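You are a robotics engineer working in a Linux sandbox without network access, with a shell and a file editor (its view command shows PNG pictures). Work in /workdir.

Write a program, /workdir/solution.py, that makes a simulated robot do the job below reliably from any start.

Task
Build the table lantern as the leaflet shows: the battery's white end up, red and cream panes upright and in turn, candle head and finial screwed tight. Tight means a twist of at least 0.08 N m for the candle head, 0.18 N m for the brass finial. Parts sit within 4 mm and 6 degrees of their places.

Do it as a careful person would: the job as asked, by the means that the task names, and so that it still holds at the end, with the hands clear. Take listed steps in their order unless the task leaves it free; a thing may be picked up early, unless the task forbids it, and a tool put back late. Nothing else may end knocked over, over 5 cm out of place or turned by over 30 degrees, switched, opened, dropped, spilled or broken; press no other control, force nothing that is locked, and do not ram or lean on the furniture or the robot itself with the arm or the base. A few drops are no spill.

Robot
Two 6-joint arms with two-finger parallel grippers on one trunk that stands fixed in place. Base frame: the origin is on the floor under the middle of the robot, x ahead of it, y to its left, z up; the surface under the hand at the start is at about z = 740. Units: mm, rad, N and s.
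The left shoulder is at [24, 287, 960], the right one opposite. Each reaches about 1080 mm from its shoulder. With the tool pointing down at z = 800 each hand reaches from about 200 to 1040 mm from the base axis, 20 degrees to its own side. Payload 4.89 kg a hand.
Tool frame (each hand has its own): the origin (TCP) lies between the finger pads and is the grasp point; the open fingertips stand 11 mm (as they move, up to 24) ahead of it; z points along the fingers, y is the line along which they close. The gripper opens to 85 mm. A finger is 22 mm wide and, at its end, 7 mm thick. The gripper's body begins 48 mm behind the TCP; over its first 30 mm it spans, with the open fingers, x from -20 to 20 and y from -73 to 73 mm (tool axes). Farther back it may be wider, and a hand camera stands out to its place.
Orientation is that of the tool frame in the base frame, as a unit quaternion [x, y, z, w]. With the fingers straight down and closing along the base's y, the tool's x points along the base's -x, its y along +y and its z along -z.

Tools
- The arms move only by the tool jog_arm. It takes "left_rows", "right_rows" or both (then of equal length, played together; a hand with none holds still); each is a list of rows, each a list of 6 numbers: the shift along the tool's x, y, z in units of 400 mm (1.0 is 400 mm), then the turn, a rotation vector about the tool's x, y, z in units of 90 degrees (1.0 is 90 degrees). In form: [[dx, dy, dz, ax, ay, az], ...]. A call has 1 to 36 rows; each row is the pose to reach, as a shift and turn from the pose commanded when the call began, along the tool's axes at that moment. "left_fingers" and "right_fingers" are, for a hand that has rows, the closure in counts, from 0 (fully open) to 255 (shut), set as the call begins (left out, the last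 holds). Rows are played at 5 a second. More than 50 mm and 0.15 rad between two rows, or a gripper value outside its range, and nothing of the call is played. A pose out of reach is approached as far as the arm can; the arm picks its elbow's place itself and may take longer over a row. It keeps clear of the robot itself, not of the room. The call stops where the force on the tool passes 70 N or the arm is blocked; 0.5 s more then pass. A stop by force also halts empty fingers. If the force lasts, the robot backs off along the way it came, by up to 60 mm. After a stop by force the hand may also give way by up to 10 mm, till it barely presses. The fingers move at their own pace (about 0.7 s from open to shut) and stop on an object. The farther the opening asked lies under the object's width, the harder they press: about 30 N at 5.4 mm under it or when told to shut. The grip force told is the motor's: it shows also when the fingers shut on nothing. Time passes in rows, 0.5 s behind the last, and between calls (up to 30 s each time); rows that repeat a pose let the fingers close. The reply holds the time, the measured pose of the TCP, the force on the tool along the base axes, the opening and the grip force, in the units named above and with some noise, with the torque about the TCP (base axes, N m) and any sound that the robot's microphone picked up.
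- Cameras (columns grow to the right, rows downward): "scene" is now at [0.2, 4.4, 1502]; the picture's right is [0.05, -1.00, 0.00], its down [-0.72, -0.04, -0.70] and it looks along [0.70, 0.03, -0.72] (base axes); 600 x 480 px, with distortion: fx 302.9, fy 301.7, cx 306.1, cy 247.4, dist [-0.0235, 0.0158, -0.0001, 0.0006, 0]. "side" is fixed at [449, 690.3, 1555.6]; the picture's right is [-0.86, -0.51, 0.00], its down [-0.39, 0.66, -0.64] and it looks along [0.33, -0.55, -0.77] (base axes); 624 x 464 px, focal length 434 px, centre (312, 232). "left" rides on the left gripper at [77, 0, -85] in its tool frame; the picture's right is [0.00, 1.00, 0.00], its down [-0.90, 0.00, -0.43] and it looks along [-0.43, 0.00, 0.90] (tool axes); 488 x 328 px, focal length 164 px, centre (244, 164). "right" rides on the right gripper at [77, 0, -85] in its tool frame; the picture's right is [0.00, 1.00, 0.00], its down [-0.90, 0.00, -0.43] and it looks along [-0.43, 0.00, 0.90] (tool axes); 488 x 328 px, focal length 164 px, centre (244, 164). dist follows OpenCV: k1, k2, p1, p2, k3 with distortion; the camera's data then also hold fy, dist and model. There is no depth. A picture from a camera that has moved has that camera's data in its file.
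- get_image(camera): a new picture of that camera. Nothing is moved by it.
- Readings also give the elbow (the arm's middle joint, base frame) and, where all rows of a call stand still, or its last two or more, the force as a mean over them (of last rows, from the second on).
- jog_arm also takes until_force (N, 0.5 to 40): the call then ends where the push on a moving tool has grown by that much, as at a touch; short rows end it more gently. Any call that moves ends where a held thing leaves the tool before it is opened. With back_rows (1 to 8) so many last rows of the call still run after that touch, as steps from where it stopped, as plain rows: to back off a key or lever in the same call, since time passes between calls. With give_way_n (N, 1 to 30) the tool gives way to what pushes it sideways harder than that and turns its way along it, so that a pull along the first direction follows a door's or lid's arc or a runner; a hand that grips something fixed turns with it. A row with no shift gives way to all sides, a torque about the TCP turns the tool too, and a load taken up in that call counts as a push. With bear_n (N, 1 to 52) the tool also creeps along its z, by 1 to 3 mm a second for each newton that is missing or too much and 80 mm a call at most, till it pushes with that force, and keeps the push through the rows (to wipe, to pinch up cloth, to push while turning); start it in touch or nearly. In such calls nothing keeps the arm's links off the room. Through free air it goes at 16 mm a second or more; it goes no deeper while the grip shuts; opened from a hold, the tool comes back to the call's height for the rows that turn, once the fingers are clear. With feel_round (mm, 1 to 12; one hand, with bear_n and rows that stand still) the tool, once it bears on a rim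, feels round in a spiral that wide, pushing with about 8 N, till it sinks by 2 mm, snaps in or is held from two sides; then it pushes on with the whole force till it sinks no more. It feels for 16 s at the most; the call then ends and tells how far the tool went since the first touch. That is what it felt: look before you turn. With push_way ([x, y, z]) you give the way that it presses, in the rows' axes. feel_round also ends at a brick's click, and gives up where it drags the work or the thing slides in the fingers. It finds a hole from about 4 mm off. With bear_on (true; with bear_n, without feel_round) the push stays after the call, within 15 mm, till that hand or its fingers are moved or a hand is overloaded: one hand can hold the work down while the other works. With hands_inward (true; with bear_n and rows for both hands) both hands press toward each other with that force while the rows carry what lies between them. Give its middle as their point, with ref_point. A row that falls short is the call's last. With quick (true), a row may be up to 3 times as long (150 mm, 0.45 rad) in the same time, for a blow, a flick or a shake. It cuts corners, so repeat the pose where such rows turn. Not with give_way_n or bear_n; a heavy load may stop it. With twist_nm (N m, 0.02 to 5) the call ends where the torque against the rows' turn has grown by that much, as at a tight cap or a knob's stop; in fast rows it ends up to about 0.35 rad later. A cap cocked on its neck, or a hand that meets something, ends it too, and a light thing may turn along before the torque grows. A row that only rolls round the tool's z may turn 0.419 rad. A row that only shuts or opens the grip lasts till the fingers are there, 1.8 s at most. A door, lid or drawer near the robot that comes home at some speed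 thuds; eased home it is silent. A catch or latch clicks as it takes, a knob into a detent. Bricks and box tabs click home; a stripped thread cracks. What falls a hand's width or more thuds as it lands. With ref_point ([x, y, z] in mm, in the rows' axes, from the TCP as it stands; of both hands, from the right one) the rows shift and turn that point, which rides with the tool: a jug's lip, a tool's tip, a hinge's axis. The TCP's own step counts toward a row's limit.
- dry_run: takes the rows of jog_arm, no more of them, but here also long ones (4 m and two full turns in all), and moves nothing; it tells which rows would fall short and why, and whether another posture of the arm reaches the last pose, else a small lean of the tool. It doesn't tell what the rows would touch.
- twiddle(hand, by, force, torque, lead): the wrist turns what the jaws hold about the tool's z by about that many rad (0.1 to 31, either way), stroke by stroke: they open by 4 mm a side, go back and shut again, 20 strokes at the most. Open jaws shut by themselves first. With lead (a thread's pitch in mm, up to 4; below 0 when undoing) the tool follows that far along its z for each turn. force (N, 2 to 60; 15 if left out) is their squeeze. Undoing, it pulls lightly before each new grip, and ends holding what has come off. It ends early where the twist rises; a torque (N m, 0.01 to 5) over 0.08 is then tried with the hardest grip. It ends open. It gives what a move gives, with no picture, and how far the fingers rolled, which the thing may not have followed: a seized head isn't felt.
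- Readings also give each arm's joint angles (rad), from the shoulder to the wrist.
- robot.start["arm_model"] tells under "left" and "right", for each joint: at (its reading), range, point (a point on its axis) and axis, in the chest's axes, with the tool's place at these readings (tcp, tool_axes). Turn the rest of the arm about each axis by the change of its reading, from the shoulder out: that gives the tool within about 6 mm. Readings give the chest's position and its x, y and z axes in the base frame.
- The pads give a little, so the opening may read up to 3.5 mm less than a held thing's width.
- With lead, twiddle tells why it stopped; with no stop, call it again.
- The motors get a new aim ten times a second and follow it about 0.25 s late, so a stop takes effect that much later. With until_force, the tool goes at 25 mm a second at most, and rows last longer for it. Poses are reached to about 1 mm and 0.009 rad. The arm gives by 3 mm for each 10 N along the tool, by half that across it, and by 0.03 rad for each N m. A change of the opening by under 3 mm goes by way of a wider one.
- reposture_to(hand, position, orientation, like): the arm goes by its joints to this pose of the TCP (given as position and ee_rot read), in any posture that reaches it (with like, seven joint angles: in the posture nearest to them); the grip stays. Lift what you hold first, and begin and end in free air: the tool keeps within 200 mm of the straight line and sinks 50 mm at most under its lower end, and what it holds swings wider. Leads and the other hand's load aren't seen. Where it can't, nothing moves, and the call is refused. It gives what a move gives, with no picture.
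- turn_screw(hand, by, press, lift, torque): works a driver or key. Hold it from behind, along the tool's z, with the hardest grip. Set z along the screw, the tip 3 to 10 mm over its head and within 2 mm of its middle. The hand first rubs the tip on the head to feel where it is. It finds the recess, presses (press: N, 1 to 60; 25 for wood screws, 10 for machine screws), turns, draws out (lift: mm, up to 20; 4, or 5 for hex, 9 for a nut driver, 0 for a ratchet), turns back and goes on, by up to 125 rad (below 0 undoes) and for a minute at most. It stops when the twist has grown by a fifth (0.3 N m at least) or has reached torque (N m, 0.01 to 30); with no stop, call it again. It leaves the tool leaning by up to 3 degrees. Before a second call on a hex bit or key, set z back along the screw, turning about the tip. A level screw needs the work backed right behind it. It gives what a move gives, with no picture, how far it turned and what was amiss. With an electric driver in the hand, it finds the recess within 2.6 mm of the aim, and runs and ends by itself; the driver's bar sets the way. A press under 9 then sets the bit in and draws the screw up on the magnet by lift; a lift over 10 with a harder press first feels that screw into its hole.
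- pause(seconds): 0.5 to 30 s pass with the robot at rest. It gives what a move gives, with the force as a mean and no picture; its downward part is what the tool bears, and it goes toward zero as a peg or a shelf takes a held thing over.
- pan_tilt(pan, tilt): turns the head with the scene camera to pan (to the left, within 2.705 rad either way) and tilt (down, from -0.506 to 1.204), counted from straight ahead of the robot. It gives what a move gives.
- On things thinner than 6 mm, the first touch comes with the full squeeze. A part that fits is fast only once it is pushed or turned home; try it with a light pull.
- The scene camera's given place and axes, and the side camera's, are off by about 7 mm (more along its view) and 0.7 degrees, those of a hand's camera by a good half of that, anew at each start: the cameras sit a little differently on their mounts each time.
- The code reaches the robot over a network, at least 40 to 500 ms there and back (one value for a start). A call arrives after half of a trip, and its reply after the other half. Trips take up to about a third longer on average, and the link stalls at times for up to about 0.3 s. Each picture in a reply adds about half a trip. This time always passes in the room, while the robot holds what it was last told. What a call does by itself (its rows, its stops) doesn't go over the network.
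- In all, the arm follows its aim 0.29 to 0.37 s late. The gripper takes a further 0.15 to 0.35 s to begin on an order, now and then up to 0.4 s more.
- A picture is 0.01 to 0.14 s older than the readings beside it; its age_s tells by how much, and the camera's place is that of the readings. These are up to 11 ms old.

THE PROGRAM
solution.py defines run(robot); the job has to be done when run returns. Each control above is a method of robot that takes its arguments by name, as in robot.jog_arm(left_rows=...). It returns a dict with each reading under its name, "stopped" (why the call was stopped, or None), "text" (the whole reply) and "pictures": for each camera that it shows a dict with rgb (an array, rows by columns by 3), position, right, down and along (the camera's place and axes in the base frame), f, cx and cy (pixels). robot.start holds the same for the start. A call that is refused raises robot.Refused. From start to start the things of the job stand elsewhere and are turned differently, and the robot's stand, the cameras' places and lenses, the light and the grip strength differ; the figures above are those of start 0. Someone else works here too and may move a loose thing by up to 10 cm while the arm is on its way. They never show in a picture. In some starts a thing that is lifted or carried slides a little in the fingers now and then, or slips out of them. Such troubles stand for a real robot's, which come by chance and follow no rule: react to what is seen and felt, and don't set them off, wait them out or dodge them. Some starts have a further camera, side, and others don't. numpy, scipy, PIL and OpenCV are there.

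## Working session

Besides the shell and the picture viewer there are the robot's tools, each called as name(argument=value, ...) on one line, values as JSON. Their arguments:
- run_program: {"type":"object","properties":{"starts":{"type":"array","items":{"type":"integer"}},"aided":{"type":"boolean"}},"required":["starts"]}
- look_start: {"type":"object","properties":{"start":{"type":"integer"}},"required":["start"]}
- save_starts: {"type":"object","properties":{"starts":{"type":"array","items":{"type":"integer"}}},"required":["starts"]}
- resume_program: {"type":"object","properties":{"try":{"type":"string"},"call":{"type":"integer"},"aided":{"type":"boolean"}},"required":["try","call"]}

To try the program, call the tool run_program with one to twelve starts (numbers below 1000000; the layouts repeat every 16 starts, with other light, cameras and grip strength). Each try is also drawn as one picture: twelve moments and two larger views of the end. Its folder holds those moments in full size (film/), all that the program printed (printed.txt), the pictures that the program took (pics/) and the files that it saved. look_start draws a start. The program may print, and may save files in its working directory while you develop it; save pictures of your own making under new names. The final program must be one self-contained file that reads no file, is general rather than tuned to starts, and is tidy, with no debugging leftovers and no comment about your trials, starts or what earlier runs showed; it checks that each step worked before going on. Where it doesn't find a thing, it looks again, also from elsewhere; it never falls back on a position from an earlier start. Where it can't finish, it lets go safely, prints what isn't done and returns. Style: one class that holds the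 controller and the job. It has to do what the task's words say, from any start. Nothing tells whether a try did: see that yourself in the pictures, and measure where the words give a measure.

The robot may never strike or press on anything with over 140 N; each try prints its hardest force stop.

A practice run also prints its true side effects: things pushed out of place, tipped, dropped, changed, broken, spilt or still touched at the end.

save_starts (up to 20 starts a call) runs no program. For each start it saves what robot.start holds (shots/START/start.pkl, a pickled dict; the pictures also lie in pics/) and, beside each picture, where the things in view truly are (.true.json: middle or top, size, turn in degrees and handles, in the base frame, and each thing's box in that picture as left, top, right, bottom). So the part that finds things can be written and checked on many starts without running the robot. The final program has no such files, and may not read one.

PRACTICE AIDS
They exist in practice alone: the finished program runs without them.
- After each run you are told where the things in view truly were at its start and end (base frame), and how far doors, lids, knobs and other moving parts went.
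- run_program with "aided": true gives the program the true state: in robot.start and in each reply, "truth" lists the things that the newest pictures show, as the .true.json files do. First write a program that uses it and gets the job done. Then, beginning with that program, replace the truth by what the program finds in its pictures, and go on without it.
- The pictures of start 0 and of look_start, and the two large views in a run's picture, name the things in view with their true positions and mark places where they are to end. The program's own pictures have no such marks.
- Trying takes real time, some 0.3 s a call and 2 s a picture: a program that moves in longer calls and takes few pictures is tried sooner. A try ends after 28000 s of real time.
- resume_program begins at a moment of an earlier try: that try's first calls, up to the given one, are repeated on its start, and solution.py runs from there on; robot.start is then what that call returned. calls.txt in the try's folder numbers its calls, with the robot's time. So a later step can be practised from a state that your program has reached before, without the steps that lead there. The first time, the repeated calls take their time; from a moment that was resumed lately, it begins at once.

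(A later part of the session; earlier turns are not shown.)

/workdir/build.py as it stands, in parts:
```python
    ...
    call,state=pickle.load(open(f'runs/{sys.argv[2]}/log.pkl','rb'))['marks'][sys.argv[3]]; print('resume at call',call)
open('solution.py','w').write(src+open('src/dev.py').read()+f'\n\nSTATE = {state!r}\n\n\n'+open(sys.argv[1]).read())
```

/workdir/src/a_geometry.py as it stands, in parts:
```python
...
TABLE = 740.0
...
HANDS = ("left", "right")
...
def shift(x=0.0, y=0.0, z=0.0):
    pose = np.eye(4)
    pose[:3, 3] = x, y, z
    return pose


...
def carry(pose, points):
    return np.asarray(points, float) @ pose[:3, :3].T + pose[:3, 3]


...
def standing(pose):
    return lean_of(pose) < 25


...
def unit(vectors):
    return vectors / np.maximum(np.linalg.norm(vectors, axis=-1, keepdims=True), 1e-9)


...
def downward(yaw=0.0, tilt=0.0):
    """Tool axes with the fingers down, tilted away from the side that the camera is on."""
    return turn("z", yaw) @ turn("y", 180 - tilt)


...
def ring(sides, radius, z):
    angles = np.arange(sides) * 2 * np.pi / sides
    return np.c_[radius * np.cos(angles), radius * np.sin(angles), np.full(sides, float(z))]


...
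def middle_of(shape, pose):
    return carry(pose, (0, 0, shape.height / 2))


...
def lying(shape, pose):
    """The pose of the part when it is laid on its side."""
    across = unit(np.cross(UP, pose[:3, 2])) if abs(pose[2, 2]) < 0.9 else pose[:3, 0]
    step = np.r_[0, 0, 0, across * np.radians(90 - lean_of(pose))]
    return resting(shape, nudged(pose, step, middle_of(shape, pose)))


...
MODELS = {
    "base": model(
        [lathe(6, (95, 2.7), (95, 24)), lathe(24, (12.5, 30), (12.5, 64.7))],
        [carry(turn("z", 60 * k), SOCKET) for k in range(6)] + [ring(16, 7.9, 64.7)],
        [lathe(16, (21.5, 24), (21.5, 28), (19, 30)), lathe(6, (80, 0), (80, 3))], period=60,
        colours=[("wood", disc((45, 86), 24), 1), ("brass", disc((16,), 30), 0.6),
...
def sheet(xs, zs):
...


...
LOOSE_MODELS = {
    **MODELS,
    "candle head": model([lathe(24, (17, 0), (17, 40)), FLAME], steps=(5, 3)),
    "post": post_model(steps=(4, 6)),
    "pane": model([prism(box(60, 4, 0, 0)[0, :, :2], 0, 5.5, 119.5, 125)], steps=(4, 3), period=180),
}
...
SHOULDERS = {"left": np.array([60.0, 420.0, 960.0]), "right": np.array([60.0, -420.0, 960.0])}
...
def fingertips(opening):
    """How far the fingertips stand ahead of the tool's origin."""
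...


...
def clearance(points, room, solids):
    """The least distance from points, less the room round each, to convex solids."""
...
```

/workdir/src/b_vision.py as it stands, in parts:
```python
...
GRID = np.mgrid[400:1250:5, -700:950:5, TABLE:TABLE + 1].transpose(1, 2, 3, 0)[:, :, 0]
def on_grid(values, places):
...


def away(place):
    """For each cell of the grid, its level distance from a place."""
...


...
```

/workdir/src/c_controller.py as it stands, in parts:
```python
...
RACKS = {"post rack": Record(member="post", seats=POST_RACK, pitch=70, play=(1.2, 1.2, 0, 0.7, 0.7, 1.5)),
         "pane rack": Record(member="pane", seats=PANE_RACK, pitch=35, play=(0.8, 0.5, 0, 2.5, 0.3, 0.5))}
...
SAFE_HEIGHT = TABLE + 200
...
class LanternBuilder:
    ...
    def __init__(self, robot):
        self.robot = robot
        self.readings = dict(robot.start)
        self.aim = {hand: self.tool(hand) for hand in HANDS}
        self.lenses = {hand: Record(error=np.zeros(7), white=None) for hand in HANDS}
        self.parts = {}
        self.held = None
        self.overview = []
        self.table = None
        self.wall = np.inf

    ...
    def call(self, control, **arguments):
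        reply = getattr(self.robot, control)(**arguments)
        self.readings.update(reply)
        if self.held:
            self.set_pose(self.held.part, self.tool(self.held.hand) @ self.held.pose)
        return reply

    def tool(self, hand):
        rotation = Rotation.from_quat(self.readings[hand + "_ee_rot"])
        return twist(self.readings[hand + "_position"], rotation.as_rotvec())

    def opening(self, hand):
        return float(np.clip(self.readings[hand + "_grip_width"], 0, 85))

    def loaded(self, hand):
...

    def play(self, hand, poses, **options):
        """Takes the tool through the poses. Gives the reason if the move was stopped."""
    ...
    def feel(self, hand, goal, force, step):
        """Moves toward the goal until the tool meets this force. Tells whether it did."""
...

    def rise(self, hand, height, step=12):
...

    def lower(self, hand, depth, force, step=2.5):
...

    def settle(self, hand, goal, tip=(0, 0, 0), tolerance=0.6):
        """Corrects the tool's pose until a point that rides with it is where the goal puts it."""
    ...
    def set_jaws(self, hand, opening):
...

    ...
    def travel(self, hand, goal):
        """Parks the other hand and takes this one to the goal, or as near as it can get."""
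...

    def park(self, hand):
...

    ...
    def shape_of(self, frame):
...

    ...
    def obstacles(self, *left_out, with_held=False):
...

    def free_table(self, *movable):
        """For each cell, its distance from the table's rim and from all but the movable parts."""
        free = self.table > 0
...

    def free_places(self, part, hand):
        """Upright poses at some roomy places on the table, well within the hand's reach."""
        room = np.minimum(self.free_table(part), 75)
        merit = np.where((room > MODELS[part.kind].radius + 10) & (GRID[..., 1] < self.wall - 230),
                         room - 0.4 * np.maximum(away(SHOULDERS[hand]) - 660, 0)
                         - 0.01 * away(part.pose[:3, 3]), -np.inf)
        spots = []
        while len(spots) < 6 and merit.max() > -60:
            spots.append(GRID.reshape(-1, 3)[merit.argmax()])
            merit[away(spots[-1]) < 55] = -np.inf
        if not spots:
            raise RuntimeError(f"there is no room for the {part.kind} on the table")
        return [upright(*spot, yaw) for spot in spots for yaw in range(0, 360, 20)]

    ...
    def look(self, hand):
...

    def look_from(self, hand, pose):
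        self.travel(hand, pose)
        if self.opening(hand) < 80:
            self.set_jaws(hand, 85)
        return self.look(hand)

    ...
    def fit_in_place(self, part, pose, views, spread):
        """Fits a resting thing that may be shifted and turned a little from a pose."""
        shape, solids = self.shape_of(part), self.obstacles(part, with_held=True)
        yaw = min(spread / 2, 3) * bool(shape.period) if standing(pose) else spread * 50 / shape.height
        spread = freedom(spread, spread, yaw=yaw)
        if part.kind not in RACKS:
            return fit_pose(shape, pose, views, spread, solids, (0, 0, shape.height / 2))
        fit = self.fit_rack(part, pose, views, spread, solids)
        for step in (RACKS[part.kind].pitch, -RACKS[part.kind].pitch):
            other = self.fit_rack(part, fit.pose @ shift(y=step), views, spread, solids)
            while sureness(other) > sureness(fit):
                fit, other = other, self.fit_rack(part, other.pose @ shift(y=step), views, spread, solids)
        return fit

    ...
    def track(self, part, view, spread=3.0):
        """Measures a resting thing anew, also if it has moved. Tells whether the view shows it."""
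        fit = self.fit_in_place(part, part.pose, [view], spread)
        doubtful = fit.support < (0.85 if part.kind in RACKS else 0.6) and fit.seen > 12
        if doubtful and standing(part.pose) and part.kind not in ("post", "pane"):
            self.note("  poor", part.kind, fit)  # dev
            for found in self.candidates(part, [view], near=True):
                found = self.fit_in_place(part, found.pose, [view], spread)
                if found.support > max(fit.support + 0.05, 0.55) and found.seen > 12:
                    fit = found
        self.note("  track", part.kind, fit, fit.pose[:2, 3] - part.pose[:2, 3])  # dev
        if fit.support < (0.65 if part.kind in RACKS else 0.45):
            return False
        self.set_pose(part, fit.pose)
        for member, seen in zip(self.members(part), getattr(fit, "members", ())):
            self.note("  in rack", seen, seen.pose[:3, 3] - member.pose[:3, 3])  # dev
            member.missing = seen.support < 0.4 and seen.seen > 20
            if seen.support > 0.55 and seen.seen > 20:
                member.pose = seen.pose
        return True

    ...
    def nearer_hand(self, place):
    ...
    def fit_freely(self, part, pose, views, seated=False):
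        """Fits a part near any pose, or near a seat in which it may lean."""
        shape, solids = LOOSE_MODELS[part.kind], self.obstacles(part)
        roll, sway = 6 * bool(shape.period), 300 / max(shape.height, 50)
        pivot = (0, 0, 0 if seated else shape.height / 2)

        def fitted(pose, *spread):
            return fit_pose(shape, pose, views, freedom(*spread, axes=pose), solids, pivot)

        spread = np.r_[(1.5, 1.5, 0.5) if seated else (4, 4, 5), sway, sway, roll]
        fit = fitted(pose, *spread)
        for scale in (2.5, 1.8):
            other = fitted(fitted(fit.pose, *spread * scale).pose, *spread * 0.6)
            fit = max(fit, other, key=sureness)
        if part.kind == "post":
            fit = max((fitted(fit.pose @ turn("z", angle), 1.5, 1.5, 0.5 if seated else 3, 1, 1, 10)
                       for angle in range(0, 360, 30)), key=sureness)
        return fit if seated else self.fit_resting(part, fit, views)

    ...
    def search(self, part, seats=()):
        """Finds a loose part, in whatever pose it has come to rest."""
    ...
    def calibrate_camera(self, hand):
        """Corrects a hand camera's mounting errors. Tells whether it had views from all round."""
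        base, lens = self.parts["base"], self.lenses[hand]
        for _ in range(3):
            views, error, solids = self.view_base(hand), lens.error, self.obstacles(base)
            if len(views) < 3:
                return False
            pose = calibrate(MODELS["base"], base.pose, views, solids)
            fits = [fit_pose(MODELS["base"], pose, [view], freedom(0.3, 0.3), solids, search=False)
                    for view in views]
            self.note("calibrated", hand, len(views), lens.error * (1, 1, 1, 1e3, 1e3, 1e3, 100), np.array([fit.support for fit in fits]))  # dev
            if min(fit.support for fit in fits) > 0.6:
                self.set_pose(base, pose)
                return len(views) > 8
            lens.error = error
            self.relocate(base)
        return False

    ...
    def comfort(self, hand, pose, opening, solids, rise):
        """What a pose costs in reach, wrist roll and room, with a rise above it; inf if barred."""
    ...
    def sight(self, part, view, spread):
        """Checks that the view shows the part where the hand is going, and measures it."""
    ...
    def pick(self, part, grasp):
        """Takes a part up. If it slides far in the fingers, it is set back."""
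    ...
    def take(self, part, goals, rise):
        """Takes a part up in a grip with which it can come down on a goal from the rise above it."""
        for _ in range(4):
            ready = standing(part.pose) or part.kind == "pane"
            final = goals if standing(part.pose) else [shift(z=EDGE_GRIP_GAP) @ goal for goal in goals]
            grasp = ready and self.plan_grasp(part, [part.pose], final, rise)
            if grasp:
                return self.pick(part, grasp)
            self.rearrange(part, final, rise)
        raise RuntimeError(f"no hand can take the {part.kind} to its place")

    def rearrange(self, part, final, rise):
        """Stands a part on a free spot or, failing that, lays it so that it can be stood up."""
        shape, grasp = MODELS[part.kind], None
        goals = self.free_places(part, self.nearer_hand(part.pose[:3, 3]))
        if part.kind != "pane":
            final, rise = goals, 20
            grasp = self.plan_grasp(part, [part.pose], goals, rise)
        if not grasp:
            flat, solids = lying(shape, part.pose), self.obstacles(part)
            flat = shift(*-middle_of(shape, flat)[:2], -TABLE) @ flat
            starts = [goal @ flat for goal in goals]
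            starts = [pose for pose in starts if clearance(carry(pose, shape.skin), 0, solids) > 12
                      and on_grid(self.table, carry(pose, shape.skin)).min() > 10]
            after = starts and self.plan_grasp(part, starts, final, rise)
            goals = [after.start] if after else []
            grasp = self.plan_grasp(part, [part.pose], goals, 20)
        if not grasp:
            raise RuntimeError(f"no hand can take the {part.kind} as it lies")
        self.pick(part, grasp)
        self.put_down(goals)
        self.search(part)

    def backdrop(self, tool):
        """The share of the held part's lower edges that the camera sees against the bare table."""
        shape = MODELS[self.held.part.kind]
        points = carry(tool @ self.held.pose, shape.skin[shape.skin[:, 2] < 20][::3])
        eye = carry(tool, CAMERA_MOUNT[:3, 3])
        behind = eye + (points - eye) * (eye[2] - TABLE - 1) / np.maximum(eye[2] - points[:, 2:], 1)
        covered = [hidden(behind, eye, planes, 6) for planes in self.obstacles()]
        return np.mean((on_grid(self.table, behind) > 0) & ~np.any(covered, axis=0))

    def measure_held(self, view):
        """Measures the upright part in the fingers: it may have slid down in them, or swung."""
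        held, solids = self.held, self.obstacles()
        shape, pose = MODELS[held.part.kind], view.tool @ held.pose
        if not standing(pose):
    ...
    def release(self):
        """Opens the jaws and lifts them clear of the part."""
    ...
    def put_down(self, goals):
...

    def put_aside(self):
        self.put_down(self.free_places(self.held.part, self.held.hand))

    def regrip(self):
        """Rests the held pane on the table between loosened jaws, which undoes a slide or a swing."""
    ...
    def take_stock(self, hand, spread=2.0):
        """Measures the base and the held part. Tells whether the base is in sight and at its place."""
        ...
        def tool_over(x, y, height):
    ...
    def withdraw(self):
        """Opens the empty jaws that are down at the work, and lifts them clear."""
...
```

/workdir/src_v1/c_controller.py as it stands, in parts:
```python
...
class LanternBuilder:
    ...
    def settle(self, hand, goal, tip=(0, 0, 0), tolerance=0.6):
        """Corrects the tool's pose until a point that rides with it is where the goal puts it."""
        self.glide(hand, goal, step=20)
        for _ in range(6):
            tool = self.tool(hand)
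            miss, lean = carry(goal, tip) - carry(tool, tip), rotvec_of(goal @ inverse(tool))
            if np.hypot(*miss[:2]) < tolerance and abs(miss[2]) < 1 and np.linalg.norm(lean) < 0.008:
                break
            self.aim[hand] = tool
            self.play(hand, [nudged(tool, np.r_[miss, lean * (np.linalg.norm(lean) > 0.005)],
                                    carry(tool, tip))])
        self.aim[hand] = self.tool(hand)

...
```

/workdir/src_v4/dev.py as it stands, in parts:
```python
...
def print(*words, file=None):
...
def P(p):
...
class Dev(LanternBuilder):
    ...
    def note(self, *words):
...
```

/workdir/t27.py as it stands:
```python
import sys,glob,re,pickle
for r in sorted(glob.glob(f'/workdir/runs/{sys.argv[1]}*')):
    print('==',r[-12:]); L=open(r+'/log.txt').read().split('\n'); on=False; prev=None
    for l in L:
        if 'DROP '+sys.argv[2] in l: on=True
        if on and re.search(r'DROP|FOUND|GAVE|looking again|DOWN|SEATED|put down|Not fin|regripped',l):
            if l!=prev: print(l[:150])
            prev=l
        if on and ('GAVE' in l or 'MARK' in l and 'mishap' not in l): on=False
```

```bash
cd /workdir; for r in runs/026*; do echo "== $r"; grep -E "DROP|GAVE|MARK (post|pane|cand|crown|roof|fin)|Not fin" $r/log.txt | awk '/DROP/{on=1} on{print} /GAVE|MARK/{on=0}' | cut -c1-110; grep -c "no hand can take" $r/log.txt; done
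```

```text
== runs/026_start39
[214] DROP candle head 9 18 (592.2,173.7,852.2 y-1.0 l0.5)
GAVE UP candle head the candle head was not found
[485] DROP post 5 4 35 (851.8,400.8,824.6 y-171.3 l0.4)
GAVE UP post 5 the post was not found
[734] DROP pane 2 6 21 (843.0,-178.9,885.4 y-1.9 l2.6)
[777] MARK pane 2 t 1838.8
[849] DROP pane 5 7 23 (838.1,-284.3,912.1 y-2.1 l3.0)
[893] MARK pane 5 t 2060.6
[936] DROP roof 3 25 (626.7,-235.0,777.7 y-25.5 l0.1)
[980] MARK roof t 2224.9
1
== runs/026_start40
[185] DROP candle head 9 18 (601.0,273.6,852.5 y-2.1 l0.6)
[224] MARK candle head t 607.4
[329] DROP post 3 3 33 (894.5,382.6,799.9 y-173.3 l0.3)
[365] MARK post 3 t 911.6
[466] DROP pane 1 9 20 (766.1,-3.6,939.3 y1.5 l2.7)
GAVE UP pane 1 the pane could not be handled
[616] DROP pane 5 4 20 (793.2,-132.4,829.5 y1.6 l3.3)
GAVE UP pane 5 the pane was not found
[722] DROP crown 19 25 (661.2,214.7,924.7 y-65.6 l0.1)
Not finished: the crown was not found. Not set in: 2 x pane, 1 x crown, 1 x roof, 1 x finial.
7
== runs/026_start41
[169] DROP candle head 6 24 (581.0,309.4,845.6 y0.0 l0.4)
GAVE UP candle head the candle head was not found
[392] DROP post 2 4 37 (845.3,520.5,825.1 y173.3 l0.4)
[424] MARK post 2 t 1196.3
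[576] DROP pane 2 5 21 (868.0,-67.3,855.7 y1.5 l2.7)
[656] MARK pane 2 t 1765.8
[725] DROP pane 5 2 19 (871.1,-173.1,783.1 y1.8 l3.0)
GAVE UP pane 5 the pane could not be handled
[797] DROP crown 3 31 (639.3,452.9,775.5 y23.9 l0.0)
[834] MARK crown t 2232.3
7
== runs/026_start42
[147] DROP candle head 11 15 (663.9,75.3,854.5 y3.2 l0.2)
GAVE UP candle head the candle head was not found
[371] DROP post 2 16 30 (709.7,228.4,917.4 y142.6 l0.3)
[447] MARK post 2 t 1204.8
[619] DROP pane 0 13 24 (789.7,-66.0,940.7 y25.3 l1.4)
GAVE UP pane 0 the pane was not found
[814] DROP pane 5 1 22 (807.9,-274.2,774.9 y1.7 l2.6)
[853] MARK pane 5 t 2092.9
[879] DROP crown 9 26 (587.7,358.4,916.3 y-10.2 l0.1)
[925] MARK crown t 2253.3
2
== runs/026_start43
[176] DROP candle head 3 15 (594.5,94.4,777.8 y-0.0 l0.0)
GAVE UP candle head the candle head was not found
[448] DROP post 5 3 42 (938.0,407.1,800.5 y165.7 l0.4)
GAVE UP post 5 the post could not be handled
[600] DROP pane 4 9 25 (888.4,-259.9,933.5 y-3.4 l11.1)
GAVE UP pane 4 the pane could not be handled
[797] DROP roof 15 30 (731.3,-318.5,991.7 y34.8 l0.3)
[841] MARK roof t 2325.7
44
== runs/026_start44
[262] DROP post 2 7 38 (768.5,616.6,894.0 y-179.2 l0.2)
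[303] MARK post 2 t 782.6
[454] DROP pane 3 1 19 (799.2,-37.9,775.7 y16.8 l3.2)
[541] MARK pane 3 t 1334.7
[739] DROP crown 24 29 (619.3,102.0,923.3 y-82.7 l0.4)
Not finished: the crown was not found. Not set in: 1 x pane, 1 x crown, 1 x roof, 1 x finial.
0
== runs/026_start45
[175] DROP candle head 14 17 (690.3,51.9,851.7 y-20.9 l0.3)
GAVE UP candle head the candle head was not found
[366] DROP post 2 7 32 (834.4,439.1,893.1 y-177.4 l0.1)
[404] MARK post 2 t 1089.7
[501] DROP pane 0 18 28 (817.3,-11.6,938.2 y36.2 l0.9)
GAVE UP pane 0 the pane was not found
[961] DROP pane 4 9 27 (837.1,-184.9,939.0 y-17.7 l4.4)
GAVE UP pane 4 the pane was not found
[1102] DROP roof 6 24 (623.2,-183.6,857.1 y4.0 l0.1)
[1139] MARK roof t 2958.0
5
== runs/026_start46
[331] DROP post 3 18 31 (755.2,151.7,918.0 y161.6 l0.5)
[404] MARK post 3 t 959.3
[524] DROP pane 2 1 23 (920.2,-164.6,775.1 y-12.2 l2.6)
[560] MARK pane 2 t 1261.2
[643] DROP pane 5 10 24 (867.1,-273.8,939.3 y-12.0 l2.9)
GAVE UP pane 5 the pane was not found
[754] DROP roof 5 26 (689.8,-255.2,830.6 y18.1 l0.1)
[793] MARK roof t 1758.2
[825] DROP finial 3 24 (818.9,-170.9,770.3 y14.7 l2.1)
[867] MARK finial t 2063.4
0
== runs/026_start47
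[349] DROP post 3 26 32 (580.7,129.2,909.4 y146.5 l0.4)
[361] MARK post 3 t 895.0
[461] DROP pane 1 2 20 (796.8,20.2,782.1 y3.8 l2.4)
[497] MARK pane 1 t 1193.0
[589] DROP pane 5 14 20 (734.8,-43.8,937.9 y15.0 l1.2)
GAVE UP pane 5 the pane could not be handled
[677] DROP crown 5 24 (665.1,382.4,826.8 y5.9 l0.1)
[711] MARK crown t 1753.1
6
== runs/026_start48
[148] DROP candle head 12 22 (634.1,186.5,868.2 y-19.6 l0.4)
[190] MARK candle head t 569.8
[304] DROP post 3 20 34 (705.8,140.4,914.2 y161.2 l0.1)
[377] MARK post 3 t 1033.5
[459] DROP pane 0 19 25 (753.1,6.1,938.3 y-60.2 l0.5)
GAVE UP pane 0 the pane could not be handled
[657] DROP pane 5 4 18 (843.6,-143.1,829.5 y-2.0 l2.6)
[734] MARK pane 5 t 1949.3
[782] DROP roof 11 24 (657.1,-244.2,982.7 y-14.6 l0.3)
[826] MARK roof t 2147.3
6
== runs/026_start49
[129] DROP candle head 3 16 (820.5,71.4,777.0 y0.0 l0.3)
GAVE UP candle head the candle head was not found
[315] DROP post 3 20 28 (606.7,80.9,919.0 y157.6 l0.2)
[395] MARK post 3 t 1039.5
[519] DROP pane 2 12 21 (772.2,-157.5,940.2 y3.2 l2.2)
GAVE UP pane 2 the pane was not found
[622] DROP pane 3 21 25 (709.4,49.6,939.1 y-17.0 l0.3)
GAVE UP pane 3 the pane was not found
[778] DROP roof 12 29 (599.6,-323.5,992.6 y-19.5 l0.1)
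[823] MARK roof t 2060.0
0
== runs/026_start50
[163] DROP candle head 10 15 (745.3,-14.9,852.7 y2.1 l0.1)
GAVE UP candle head the candle head was not found
[385] DROP post 4 17 36 (821.4,258.7,917.0 y-143.3 l0.1)
[439] MARK post 4 t 1274.0
[497] DROP pane 0 17 22 (782.2,56.6,940.5 y-17.0 l2.9)
GAVE UP pane 0 the pane could not be handled
[775] DROP pane 4 2 22 (916.9,-116.2,781.8 y-5.8 l12.6)
GAVE UP pane 4 the pane could not be handled
21
```

```bash
cd /workdir; grep -h -B3 "no hand can take" runs/026*/log.txt | grep FOUND | awk '!s[$3 substr($4,1,4)]++' | cut -c1-140; cat t28.py; cat t30.py; cat dv.py
```

```text
[639] FOUND pane (1041.2,2.6,742.0 y-71.9 l90.0) [1066.    -54.77  742.  ] 0.9 False
# montage of circle views: run:lastcall ...
from dv import *
ims=[]
for a in sys.argv[1:]:
    r,c=a.split(':'); S=shots(r); cs=[k for k in S if k<=int(c)][-3:]
    for k in cs:
        v=getview(S,k); im=draw(v,[],2,crop=False,gain=1.4); ims.append(fitto(im,500))
cv2.imwrite('v/a.png',mont(ims,3))
# benchmark of loose_fits on recorded circles after drops: t30.py kind [show]
from dv import *
import re
from multiprocessing import Pool
from t29 import builder
def cases(kind):
    out=[]
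    for run in sorted(glob.glob('/workdir/runs/02[5-9]*')+glob.glob('/workdir/runs/03*')):
        if not os.path.exists(run+'/log.pkl'): continue
        T=open(run+'/log.txt').read(); 
        for m in re.finditer(r'\[(\d+)\] DROP ('+kind+r'(?: \d)?) \d+ \d+ \((\S+),(\S+),(\S+) ',T):
            rest=T[m.end():]; end=re.search(r'FOUND|GAVE|Not fin',rest).start()
            cs=sorted({int(c) for c in re.findall(r'\[(\d+)\]   loose',rest[:end])})
            S=shots(os.path.basename(run)); keys=sorted(S); first=max(k for k in keys if k<int(m[1]))
            for j,c in enumerate(cs[:2]):
                three=[k for k in keys if k<=c][-3:]
                if len({S[k][0]['hand'] for k in three})==1: out.append((run,m[2],three,first,j))
    return out
def one(a):
    run,name,cs,first,j=a; S=shots(os.path.basename(run)); views=[getview(S,c) for c in cs]; b=builder(run,views[0]); part=b.parts[name]
    for v in views: v.lens.white=views[0].lens.white
    place=np.mean([v.tool[:3,3] for v in views],axis=0); true=None
    seats=[]
    before=[S[k][0]['parts'][name] for k in sorted(S) if k<=first and name in S[k][0]['parts'] and not S[k][0]['held']]
    seats=[before[-1][1]]
    T=[np.array(t['centre']) for t in S[cs[-1]][0]['truth'] if part.kind in t['name'] and 'centre' in t]
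    others=[middle_of(MODELS[p.kind],p.pose) for p in b.parts.values() if p.kind==part.kind and p is not part]
    T=[t for t in T if all(np.linalg.norm(t-o)>12 for o in others)]
    t0=time.time(); fits=b.loose_fits(part,views,seats,place,320); f=fits[0]; mid=middle_of(MODELS[part.kind],f.pose)
    true=min(T,key=lambda t:np.linalg.norm(t-mid)) if T else None
    e=np.linalg.norm(true-mid) if T else -1
    line=f"{run[-11:]} {name} {cs[-1]} c{j} err {e:5.1f} dist {np.linalg.norm(((true if T else mid)-place)[:2]):4.0f} mid {mid.round()} l{lean_of(f.pose):.0f} s{f.support:.2f} n{f.seen:.0f} m{f.merit:.2f} next {[round(float(x.merit),2) for x in fits[1:3]]} t{time.time()-t0:.0f}"+(f" true {true}" if e>5 else '')
    return line,[fitto(draw(v,[(part.kind,f.pose)],3,b.obstacles(part),crop=True,gain=1.4),190) for v in views] if len(sys.argv)>2 else None
if __name__=='__main__':
    C=cases(sys.argv[1]); 
    if len(sys.argv)>3: C=[c for c in C if any(x in c[0][-11:]+':'+str(c[2][-1]) for x in sys.argv[3:])]
    R=Pool(2).map(one,C,1); print('\n'.join(r[0] for r in R))
    if len(sys.argv)>2: cv2.imwrite('v/a.png',mont([im for r in R for im in r[1]],6))
import pickle,time,sys
exec(open('/workdir/src/a_geometry.py').read()); exec(open('/workdir/src/b_vision.py').read())
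from mont import mont
import truth
np.set_printoptions(suppress=True,linewidth=200,precision=2)
def load(run,lenses=None):
    L=lenses or {h:Record(error=np.zeros(7),white=None) for h in HANDS}
    out=[]
    for s in pickle.load(open(f'/workdir/runs/{run}/shots.pkl','rb')):
        if s['cam'] in L:
            v=make_view(s,L[s['cam']],s[s['cam']+'_grip_width']); v.tag=s['tag']; v.raw=s['rgb']; out.append(v)
    return out,L
def draw(v,items,sc=2,others=(),crop=True,gain=1):
    im=cv2.resize((np.asarray(v.raw)[:,:,::-1]*float(gain)).clip(0,255).astype(np.uint8),None,fx=sc,fy=sc,interpolation=cv2.INTER_CUBIC); al=[]
    for kind,pose in items:
        e=visible_edges(MODELS[kind] if isinstance(kind,str) else kind,pose,v,others)
        if not len(e.points): continue
        off,sh=edge_offsets(e,1.5); al.append(e.pixels)
        for p,o,s in zip((e.pixels+.5)*sc-.5,off,sh):
            cv2.circle(im,(int(p[0]*16),int(p[1]*16)),14,(0,255,0) if abs(o)<.9 and s>.25 else (255,0,255),-1,cv2.LINE_AA,4)
    if crop and al:
        al=np.concatenate(al); lo=np.maximum(al.min(0)-12,0)*sc; hi=(al.max(0)+12)*sc
        im=im[int(lo[1]):int(hi[1]),int(lo[0]):int(hi[0])].copy()
    cv2.putText(im,v.tag,(3,14),0,.45,(0,255,255),1)
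    return im
def P(p): return f"({p[0,3]:.1f},{p[1,3]:.1f},{p[2,3]:.1f} y{yaw_of(p):.1f} l{lean_of(p):.1f})"
exec(open('/workdir/src/c_controller.py').read())
import glob,os
def shots(run):
    run=glob.glob(f'/workdir/runs/{run}*')[0]
    S=pickle.load(open(run+'/log.pkl','rb'))['shots']; out={}
    files=sorted([f for f in glob.glob(run+'/pics/*.png') if f.endswith(('left.png','right.png'))],key=lambda f:int(os.path.basename(f).split('_')[0]))[-len(S):]
    for s,f in zip(S,files):
        out[s['call']]=(s,f)
    return out
def getview(S,call,error=None):
    s,f=S[call]; rgb=cv2.imread(f)[:,:,::-1]; t=s['told']
    v=make_view(dict(rgb=rgb,right=t[:3,0],down=t[:3,1],along=t[:3,2],position=t[:3,3],f=s['f'],cx=s['centre'][0]+.5,cy=s['centre'][1]+.5),Record(error=s['error'] if error is None else error,white=s['white']),s['opening'])
    v.raw=rgb; v.tag=str(call); v.parts=s['parts']; v.held=s['held']; v.hand=s['hand']
    return v
def solids(v,*but): return [pl for n,(k,p,f) in v.parts.items() if n not in but and f not in but for pl in carried_planes(MODELS[k],p)]
def fitto(im,n): 
    k=n/max(im.shape[:2]); return cv2.resize(im,None,fx=k,fy=k,interpolation=cv2.INTER_AREA if k<1 else cv2.INTER_CUBIC)
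def shapefit(build,p0,sig,pose,views,others=None):
    p=np.array(p0,float); n=len(p)
    for it,reach in enumerate((4,3,2.5,2,1.5,1.5,1.5)):
        sh=build(p); N=np.diag(np.r_[1/np.array(sig,float)**2,.01,.01,10]); g=np.r_[(np.array(p0)-p)/np.array(sig,float)**2,0,0,0]
        res=[]
        for v in views:
            e=visible_edges(sh,pose,v,others(v) if others else [])
            if not len(e.points): continue
            off,s=edge_offsets(e,reach); J=edge_jacobians(e,pose[:3,3])[0]
            loc=carry(inverse(pose),e.points); idx=np.argmin(np.linalg.norm(loc[:,None]-sh.points[None],axis=2),axis=1)
            cols=[]
            for k in range(n):
                q=p.copy(); q[k]+=.002; s2=build(q)
                if len(s2.points)!=len(sh.points): q[k]-=.004; s2=build(q); d=(sh.points-s2.points)[idx]/.002
                else: d=(s2.points-sh.points)[idx]/.002
                cols.append((J[:,:3]*(d@pose[:3,:3].T)).sum(1))
            A=np.c_[np.array(cols).T,J[:,(0,1,5)]]; w=e.weight*s/(1+(off/(.3*reach))**2)/.36
            N+=A.T@(A*w[:,None]); g+=A.T@(off*w); res.append(np.sqrt((w*off**2).sum()/w.sum()))
        st=np.linalg.solve(N,g); p+=st[:n]; pose=nudged(pose,np.array([st[n],st[n+1],0,0,0,st[n+2]]),pose[:3,3])
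    print(p,np.sqrt(np.diag(np.linalg.inv(N)))[:n],P(pose),np.array(res))
    return build(p),pose
def state(run,mark):
    import base64,zlib
    run=glob.glob(f'/workdir/runs/{run}*')[0]
    call,blob=pickle.load(open(run+'/log.pkl','rb'))['marks'][mark]
    b=LanternBuilder.__new__(LanternBuilder); vars(b).update(pickle.loads(zlib.decompress(base64.b64decode(blob))))
    b.note=lambda *w: print(*[(f"{P(x.pose)} s{x.support:.2f} n{x.seen:.0f}" if isinstance(x,Record) else x) for x in w])
    return b
```

```bash
cd /workdir; python3 t27.py 026 pane | awk '/==/{print;next} /DROP/{n=0} {n++; if(n<=5 || /GAVE/) print}' | grep -v "dropped on purpose" | cut -c1-125
```

```text
== /026_start39
[734] DROP pane 2 6 21 (843.0,-178.9,885.4 y-1.9 l2.6)
[750] FOUND pane (841.4,-179.6,746.4 y-2.0 l3.9) [ 841.55 -175.42  808.76] 1.1 True
[774] DOWN pane 0 True [ -0.24   0.43 128.81] [-1.48 -2.24  2.57]
[777] SEATED pane (663.9,-28.0,765.5 y-24.0 l0.1) s0.99 n92 [ 0.1  -0.03 -0.49]
[849] DROP pane 5 7 23 (838.1,-284.3,912.1 y-2.1 l3.0)
[866] FOUND pane (837.0,-285.6,746.1 y-1.9 l4.8) [ 837.51 -280.42  808.35] 0.93 True
[890] DOWN pane 0 True [ -0.48  -0.1  129.23] [-1.64 -0.33  1.58]
[893] SEATED pane (726.2,-22.5,766.1 y36.6 l0.0) s0.88 n135 [-0.24 -0.66  0.12]
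== /026_start40
[466] DROP pane 1 9 20 (766.1,-3.6,939.3 y1.5 l2.7)
[486] FOUND pane (765.2,29.5,776.7 y10.9 l105.3) [762.66  89.73 760.2 ] 1.01 False
no hand can take the pane as it lies; looking again
[495] FOUND pane (763.4,18.7,767.5 y4.8 l101.1) [761.89  80.03 755.48] 1.07 False
GAVE UP pane 1 the pane could not be handled
[616] DROP pane 5 4 20 (793.2,-132.4,829.5 y1.6 l3.3)
[627] FOUND pane (798.3,-125.2,870.5 y-178.6 l176.3) [ 795.76 -128.42  808.09] 0.77 False
no hand can take the pane as it lies; looking again
GAVE UP pane 5 the pane was not found
== /026_start41
[576] DROP pane 2 5 21 (868.0,-67.3,855.7 y1.5 l2.7)
[630] FOUND pane (868.7,-66.5,745.4 y3.5 l0.6) [868.98 -65.89 807.94] 0.68 True
[653] DOWN pane 0 True [ -0.49   0.19 128.63] [ 1.54  0.01 -0.66]
[656] SEATED pane (627.3,-92.1,766.6 y-26.4 l0.4) s0.89 n85 [ 0.13 -0.64  0.58]
[725] DROP pane 5 2 19 (871.1,-173.1,783.1 y1.8 l3.0)
[742] FOUND pane (892.7,-141.4,738.6 y-20.1 l87.8) [ 955.12 -139.3   741.04] 0.93 False
no hand can take the pane as it lies; looking again
[750] FOUND pane (892.9,-140.8,742.0 y-86.5 l90.0) [ 955.36 -139.58  742.  ] 0.91 False
GAVE UP pane 5 the pane could not be handled
== /026_start42
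[619] DROP pane 0 13 24 (789.7,-66.0,940.7 y25.3 l1.4)
[632] FOUND pane (816.5,-38.5,742.0 y-15.7 l90.0) [808.98  23.56 742.  ] 0.89 False
no hand can take the pane as it lies; looking again
GAVE UP pane 0 the pane was not found
[814] DROP pane 5 1 22 (807.9,-274.2,774.9 y1.7 l2.6)
[830] FOUND pane (557.1,26.0,742.0 y-30.8 l90.0) [553.64 -36.42 742.  ] 1.21 False
[850] DOWN pane 0 False [  0.23   0.28 127.42] [ 0.34 -1.75 42.67]
[853] SEATED pane (726.3,-21.8,765.9 y35.8 l0.5) s1.00 n104 [ 0.38 -0.38 -0.09]
== /026_start43
[600] DROP pane 4 9 25 (888.4,-259.9,933.5 y-3.4 l11.1)
[631] FOUND pane (1144.2,-85.2,742.0 y-100.6 l90.0) [1081.75  -87.66  742.  ] 0.89 False
no hand can take the pane as it lies; looking again
[639] FOUND pane (1041.2,2.6,742.0 y-71.9 l90.0) [1066.    -54.77  742.  ] 0.9 False
GAVE UP pane 4 the pane could not be handled
== /026_start44
[454] DROP pane 3 1 19 (799.2,-37.9,775.7 y16.8 l3.2)
[514] FOUND pane (799.7,-37.9,745.6 y17.3 l3.5) [798.63 -34.27 808.  ] 0.86 True
[538] DOWN pane 0 True [ -0.54   0.25 127.81] [-1.12  0.18  2.98]
[541] SEATED pane (588.8,-31.9,765.9 y-35.8 l0.0) s1.00 n92 [ 0.11 -0.01 -0.14]
== /026_start45
[501] DROP pane 0 18 28 (817.3,-11.6,938.2 y36.2 l0.9)
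[514] FOUND pane (848.1,-18.5,742.0 y-126.0 l90.0) [804.33  26.18 742.  ] 0.9 False
no hand can take the pane as it lies; looking again
[569] FOUND pane (848.8,-18.6,742.0 y-57.7 l90.0) [805.33  26.31 742.  ] 0.85 False
GAVE UP pane 0 the pane was not found
[961] DROP pane 4 9 27 (837.1,-184.9,939.0 y-17.7 l4.4)
GAVE UP pane 4 the pane was not found
== /026_start46
[524] DROP pane 2 1 23 (920.2,-164.6,775.1 y-12.2 l2.6)
[534] FOUND pane (920.9,-166.6,745.3 y-12.1 l4.6) [ 921.86 -161.73  807.64] 0.86 True
[557] DOWN pane 0 True [  0.1   -0.3  129.44] [ 0.46 -0.18  2.08]
[560] SEATED pane (669.7,-20.2,766.1 y-31.6 l0.1) s1.00 n92 [ 0.25 -0.06  0.06]
[643] DROP pane 5 10 24 (867.1,-273.8,939.3 y-12.0 l2.9)
GAVE UP pane 5 the pane was not found
== /026_start47
[461] DROP pane 1 2 20 (796.8,20.2,782.1 y3.8 l2.4)
[471] FOUND pane (797.4,19.9,745.7 y4.6 l4.3) [796.89  24.65 807.97] 0.95 True
[494] DOWN pane 0 True [  0.08   0.48 127.94] [ 0.12  0.34 -0.52]
[497] SEATED pane (611.4,146.7,766.1 y25.7 l0.0) s0.89 n91 [-0.17  0.09  0.1 ]
[589] DROP pane 5 14 20 (734.8,-43.8,937.9 y15.0 l1.2)
[623] FOUND pane (610.3,3.7,750.1 y-123.5 l91.2) [568.32 -42.65 748.89] 0.99 False
no hand can take the pane as it lies; looking again
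[631] FOUND pane (610.4,3.6,750.4 y-120.2 l91.5) [568.48 -42.73 748.83] 0.99 False
GAVE UP pane 5 the pane could not be handled
== /026_start48
[459] DROP pane 0 19 25 (753.1,6.1,938.3 y-60.2 l0.5)
[483] FOUND pane (1050.1,-113.5,742.0 y-177.4 l90.0) [1046.86  -51.08  742.  ] 0.91 False
no hand can take the pane as it lies; looking again
[492] FOUND pane (1035.4,11.0,742.0 y-3.1 l90.0) [1039.12  -51.35  742.  ] 1.04 False
GAVE UP pane 0 the pane could not be handled
[657] DROP pane 5 4 18 (843.6,-143.1,829.5 y-2.0 l2.6)
[682] FOUND pane (711.6,-70.2,742.0 y21.0 l90.0) [ 737.96 -126.85  742.  ] 1.06 False
[698]   put down True (682.1,-410.4,741.6 y-137.0 l89.8) [-0.2, 0.0, 0.3]
[708] FOUND pane (675.0,-410.5,742.0 y-95.2 l90.0) [ 612.71 -405.42  742.  ] 0.96 False
== /026_start49
[519] DROP pane 2 12 21 (772.2,-157.5,940.2 y3.2 l2.2)
[529] FOUND pane (722.5,-113.8,742.0 y-15.7 l90.0) [670.12 -79.81 742.  ] 0.98 False
[547]   put down True (721.5,-138.1,741.8 y176.6 l89.9) [-1.3, 0.4, 1.2]
GAVE UP pane 2 the pane was not found
[622] DROP pane 3 21 25 (709.4,49.6,939.1 y-17.0 l0.3)
GAVE UP pane 3 the pane was not found
== /026_start50
[497] DROP pane 0 17 22 (782.2,56.6,940.5 y-17.0 l2.9)
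[522] FOUND pane (1097.2,186.5,749.6 y163.7 l69.9) [1059.94  141.14  771.09] 0.85 False
no hand can take the pane as it lies; looking again
[545] FOUND pane (825.3,116.1,742.0 y61.2 l90.0) [880.95  87.58 742.  ] 1.22 False
GAVE UP pane 0 the pane could not be handled
[775] DROP pane 4 2 22 (916.9,-116.2,781.8 y-5.8 l12.6)
[785] FOUND pane (917.6,-116.2,746.9 y-5.4 l5.6) [ 915.53 -121.96  809.06] 0.9 True
no hand can take the pane as it lies; looking again
GAVE UP pane 4 the pane could not be handled
```

```bash
cd /workdir; cp -r src src_v5; python3 - <<'EOF'
import re
p='src/c_controller.py'; s=open(p).read()
def rep(a,b,n=1):
    global s
    assert s.count(a)==n,(a,s.count(a))
    s=s.replace(a,b)
rep('''        if self.opening(hand) < 80:
            self.set_jaws(hand, 85)
        return self.look(hand)''','''        if self.opening(hand) < 80 and not self.loaded(hand):
            self.set_jaws(hand, 85)
        return self.look(hand)''')
rep('''        room = np.minimum(self.free_table(part), 75)
        merit = np.where((room > MODELS[part.kind].radius + 10) & (GRID[..., 1] < self.wall - 230),
                         room - 0.4 * np.maximum(away(SHOULDERS[hand]) - 660, 0)
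                         - 0.01 * away(part.pose[:3, 3]), -np.inf)
        spots = []
        while len(spots) < 6 and merit.max() > -60:
            spots.append(GRID.reshape(-1, 3)[merit.argmax()])
            merit[away(spots[-1]) < 55] = -np.inf
        if not spots:
            raise RuntimeError(f"there is no room for the {part.kind} on the table")
''','''        need, room = MODELS[part.kind].radius + 10, self.free_table(part)
        merit = (np.minimum(room, max(75, need + 15)) - 20 * np.maximum(need - room, 0)
                 - 0.4 * np.maximum(away(SHOULDERS[hand]) - 660, 0) - 0.01 * away(part.pose[:3, 3])
                 - 2 * np.maximum(GRID[..., 1] - self.wall + 230, 0))
        spots, least = [], merit.max() - 100
        while len(spots) < 6 and merit.max() > least:
            spots.append(GRID.reshape(-1, 3)[merit.argmax()])
            merit[away(spots[-1]) < 55] = -np.inf
''')
rep('''        doubtful = fit.support < (0.85 if part.kind in RACKS else 0.6) and fit.seen > 12
        if doubtful and standing(part.pose) and part.kind not in ("post", "pane"):''','''        sure = 0.85 if part.kind in RACKS else 0.78 if MODELS[part.kind].radius < 35 else 0.6
        if fit.support < sure and fit.seen > 12 and standing(part.pose) and part.kind not in ("post", "pane"):''')
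rep('''        shape, solids = self.shape_of(part), self.obstacles(part, with_held=True)
        yaw = min(''','''        shape = self.shape_of(part) if standing(pose) else LOOSE_MODELS[part.kind]
        solids = self.obstacles(part, with_held=True)
        yaw = min(''')
rep('''        spread = np.r_[(1.5, 1.5, 0.5) if seated else (4, 4, 5), sway, sway, roll]
        fit = fitted(pose, *spread)
        for scale in (2.5, 1.8):''','''        spread = np.r_[(1.5, 1.5, 0.5) if seated else (4, 4, 5), sway, sway, roll]
        fit = fitted(pose, *spread)
        for scale in (2.5, 1.8):''')
rep('''        if not grasp:
            raise RuntimeError(f"no hand can take the {part.kind} as it lies")
        self.pick(part, grasp)
        self.put_down(goals)
        self.search(part)
''','''        if grasp:
            self.pick(part, grasp)
            self.put_down(goals)
        else:
            self.drag(part)
        self.search(part)

    def plan_drag(self, part):
        """A hand, its pose with the shut fingertips on a part, and a way that draws the part clear."""
        shape, solids = MODELS[part.kind], self.obstacles(part)
        skin, middle = carry(part.pose, shape.skin), middle_of(shape, part.pose)
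        flat, hand = carry(lying(shape, part.pose), shape.skin), self.nearer_hand(middle)
        tight, ways = min(clearance(skin, 0, solids), 3) - 1.5, []
        for way in np.concatenate([ring(16, length, 0) for length in (40, 80, 120)]):
            swept = np.concatenate([skin + way * share for share in np.linspace(0.1, 1, 10)])
            if clearance(swept, 0, solids) > tight and on_grid(self.table, flat + way).min() > 15:
                far = np.linalg.norm((middle + way - SHOULDERS[hand])[:2])
                ways.append((0.05 * np.linalg.norm(way) + 0.15 * max(far - 660, 0)
                             - min(clearance(flat + way, 0, solids), 50), way))
        best = Record(cost=np.inf)
        spots = carry(part.pose, sheet((0, -18, 18) if part.kind == "pane" else (0,),
                                       shape.height * np.array([0.5, 0.3, 0.7, 0.1, 0.9])))
        for (cost, way), spot in itertools.product(sorted(ways, key=lambda entry: entry[0])[:8], spots):
            top = skin[np.linalg.norm((skin - spot)[:, :2], axis=1) < 12, 2].max()
            cost += 0.5 * (top - TABLE) + 0.1 * np.linalg.norm(spot - middle - 30 * unit(way))
            for tilt, yaw in itertools.product((0, 25), range(0, 360, 30)):
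                if cost + tilt / 2 < best.cost:
                    pose = shift(*spot[:2], top + 2) @ downward(yaw, tilt) @ shift(z=-fingertips(0))
                    effort = max(self.comfort(hand, shift(*way * share) @ pose, 0, solids, 30)
                                 for share in (0, 0.33, 0.67, 1))
                    if cost + tilt / 2 + effort / 2 < best.cost:
                        best = Record(cost=cost + tilt / 2 + effort / 2, hand=hand, pose=pose, way=way)
        if best.cost == np.inf:
            raise LookupError(f"no hand can take the {part.kind} as it lies")
        self.note("plan drag", hand, P(best.pose), best.way, round(best.cost))  # dev
        return best

    def drag(self, part):
        """Draws a part that lies too close to something into the open, under the shut fingertips."""
        plan = self.plan_drag(part)
        hand, above = plan.hand, carry(part.pose, MODELS[part.kind].skin)[:, 2].max() + 50 - plan.pose[2, 3]
        self.sight(part, self.look_from(hand, shift(z=max(above, SAFE_HEIGHT - plan.pose[2, 3])) @ plan.pose), 2)
        self.set_jaws(hand, 0)
        self.settle(hand, shift(z=above) @ plan.pose)
        self.feel(hand, shift(z=3) @ plan.pose, 3, 4) or self.lower(hand, 20, 3, step=1.2)
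        self.note("  pressed", P(self.aim[hand]), self.readings[hand + "_wrist_force"])  # dev
        for _ in range(int(np.linalg.norm(plan.way) / 39)):
            poses = [shift(*unit(plan.way) * step) @ self.aim[hand] for step in range(0, 41, 4)]
            self.play(hand, poses, bear_n=4)
            self.aim[hand] = self.tool(hand)
            self.note("  dragged", P(self.aim[hand]), self.readings[hand + "_wrist_force"])  # dev
        self.rise(hand, above)
        part.pose = shift(*plan.way) @ part.pose
''')
rep('''        for _ in range(4):
            ready = standing''','''        for _ in range(6):
            ready = standing''')
rep('''        try:
            if self.held:
                self.put_aside()
            self.withdraw()
            for hand in HANDS:
                self.park(hand)
        except (RuntimeError, self.robot.Refused) as trouble:
            print(f"The hands could not be parked: {trouble}.")
''','''        def let_go():
            if self.held:
                self.lower(self.held.hand, self.held.part.pose[2, 3] - TABLE + 80, 3)
                self.release()

        for step in (self.put_aside, let_go, self.withdraw, lambda: self.park("left"), lambda: self.park("right")):
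            try:
                step()
            except (RuntimeError, self.robot.Refused) as trouble:
                print(f"While taking the hands clear, {trouble}.")
''')
rep('''    def put_aside(self):
        self.put_down(self.free_places(self.held.part, self.held.hand))
''','''    def put_aside(self):
        if self.held:
            self.put_down(self.free_places(self.held.part, self.held.hand))
''')
rep('''                for _ in range(3):
                    self.travel(hand, tool_over(0, 0, rise + 32))
                    if self.take_stock(hand):
                        break
''','''                for _ in range(3):
                    self.travel(hand, tool_over(0, 0, rise + 32))
                    if self.take_stock(hand):
                        break
''')
open(p,'w').write(s)
p='src/dev.py'; s=open(p).read()
rep('''        self.overview = []
''','''        self.overview = []
        for part in self.parts.values(): part.missing = getattr(part, 'missing', False)
''')
open(p,'w').write(s)
EOF
grep -n "MARK mishap" runs/026_start42/log.txt | head; grep -n "MARK mishap" runs/026_start40/log.txt | head -8; cat t24.py | head -40
```

```text
131:[148] MARK mishap 148 t 361.1
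254:[223] MARK mishap 223 t 601.9
418:[372] MARK mishap 372 t 998.1
468:[459] MARK mishap 459 t 1232.6
481:[474] MARK mishap 474 t 1261.6
494:[490] MARK mishap 490 t 1291.3
507:[506] MARK mishap 506 t 1320.8
520:[522] MARK mishap 522 t 1351.0
533:[537] MARK mishap 537 t 1379.5
546:[550] MARK mishap 550 t 1406.3
119:[186] MARK mishap 186 t 439.6
270:[330] MARK mishap 330 t 823.1
388:[467] MARK mishap 467 t 1120.8
404:[486] MARK mishap 486 t 1176.1
415:[495] MARK mishap 495 t 1208.7
426:[504] MARK mishap 504 t 1240.4
437:[513] MARK mishap 513 t 1272.5
448:[522] MARK mishap 522 t 1303.9
# offline planning test for toppled parts
from dv import *
import copy
run=sys.argv[1]; rng=np.random.default_rng(int(sys.argv[2]))
cases=[('cal','battery',shift(z=32.5)),('battery','candle head',shift(z=54.3)),('candle head','chimney',shift(z=26)),('post 2','post 3',POST_SEATS[3]),('post 5','pane 2',PANE_SEATS[2]),('roof','finial',shift(z=206))]
for mark,name,seat in cases:
  res=[]
  for trial in range(8):
    b=state(run,mark); b.note=lambda *w:None; part=b.parts[name]; shape=MODELS[part.kind]; base=b.parts['base']
    home=part.pose[:3,3]; part.frame=None; solids=b.obstacles(part)
    while True:
        t=rng.uniform(); c=home*t+base.pose[:3,3]*(1-t)+rng.normal(size=3)*60
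        pose=lying(shape,upright(0,0,TABLE,rng.uniform(0,360))@turn('x',90))
        pose=shift(*(c-middle_of(shape,pose))[:2])@pose
        sk=carry(pose,shape.skin)
        if clearance(sk,0,solids)>0 and on_grid(b.table,sk).min()>0: break
    part.pose=pose; log=[]
    def pick(part,grasp): log.append(f"pick{grasp.hand[0]}{grasp.cost:.0f}"); b.held=Record(part=part,hand=grasp.hand,grasp=grasp,pose=inverse(grasp.tool))
    def put_down(goals):
        g=b.best_goal(goals,20); b.held.part.pose=g; b.held=None; log.append('stand' if standing(g) else 'lay')
    b.pick=pick; b.put_down=put_down; b.search=lambda p:None
    rule=SEATS[part.kind]; t0=time.time()
    try: b.take(part,b.like_poses(part.kind,base.pose@seat),rule.entry-seat[2,3]+12); ok='ok'
    except RuntimeError as e: ok='FAIL'
    print(name,middle_of(shape,pose)[:2].round(),'axis',pose[:2,2].round(1),'gap',round(clearance(sk,0,solids)),ok,log,round(time.time()-t0,1),flush=True)
```

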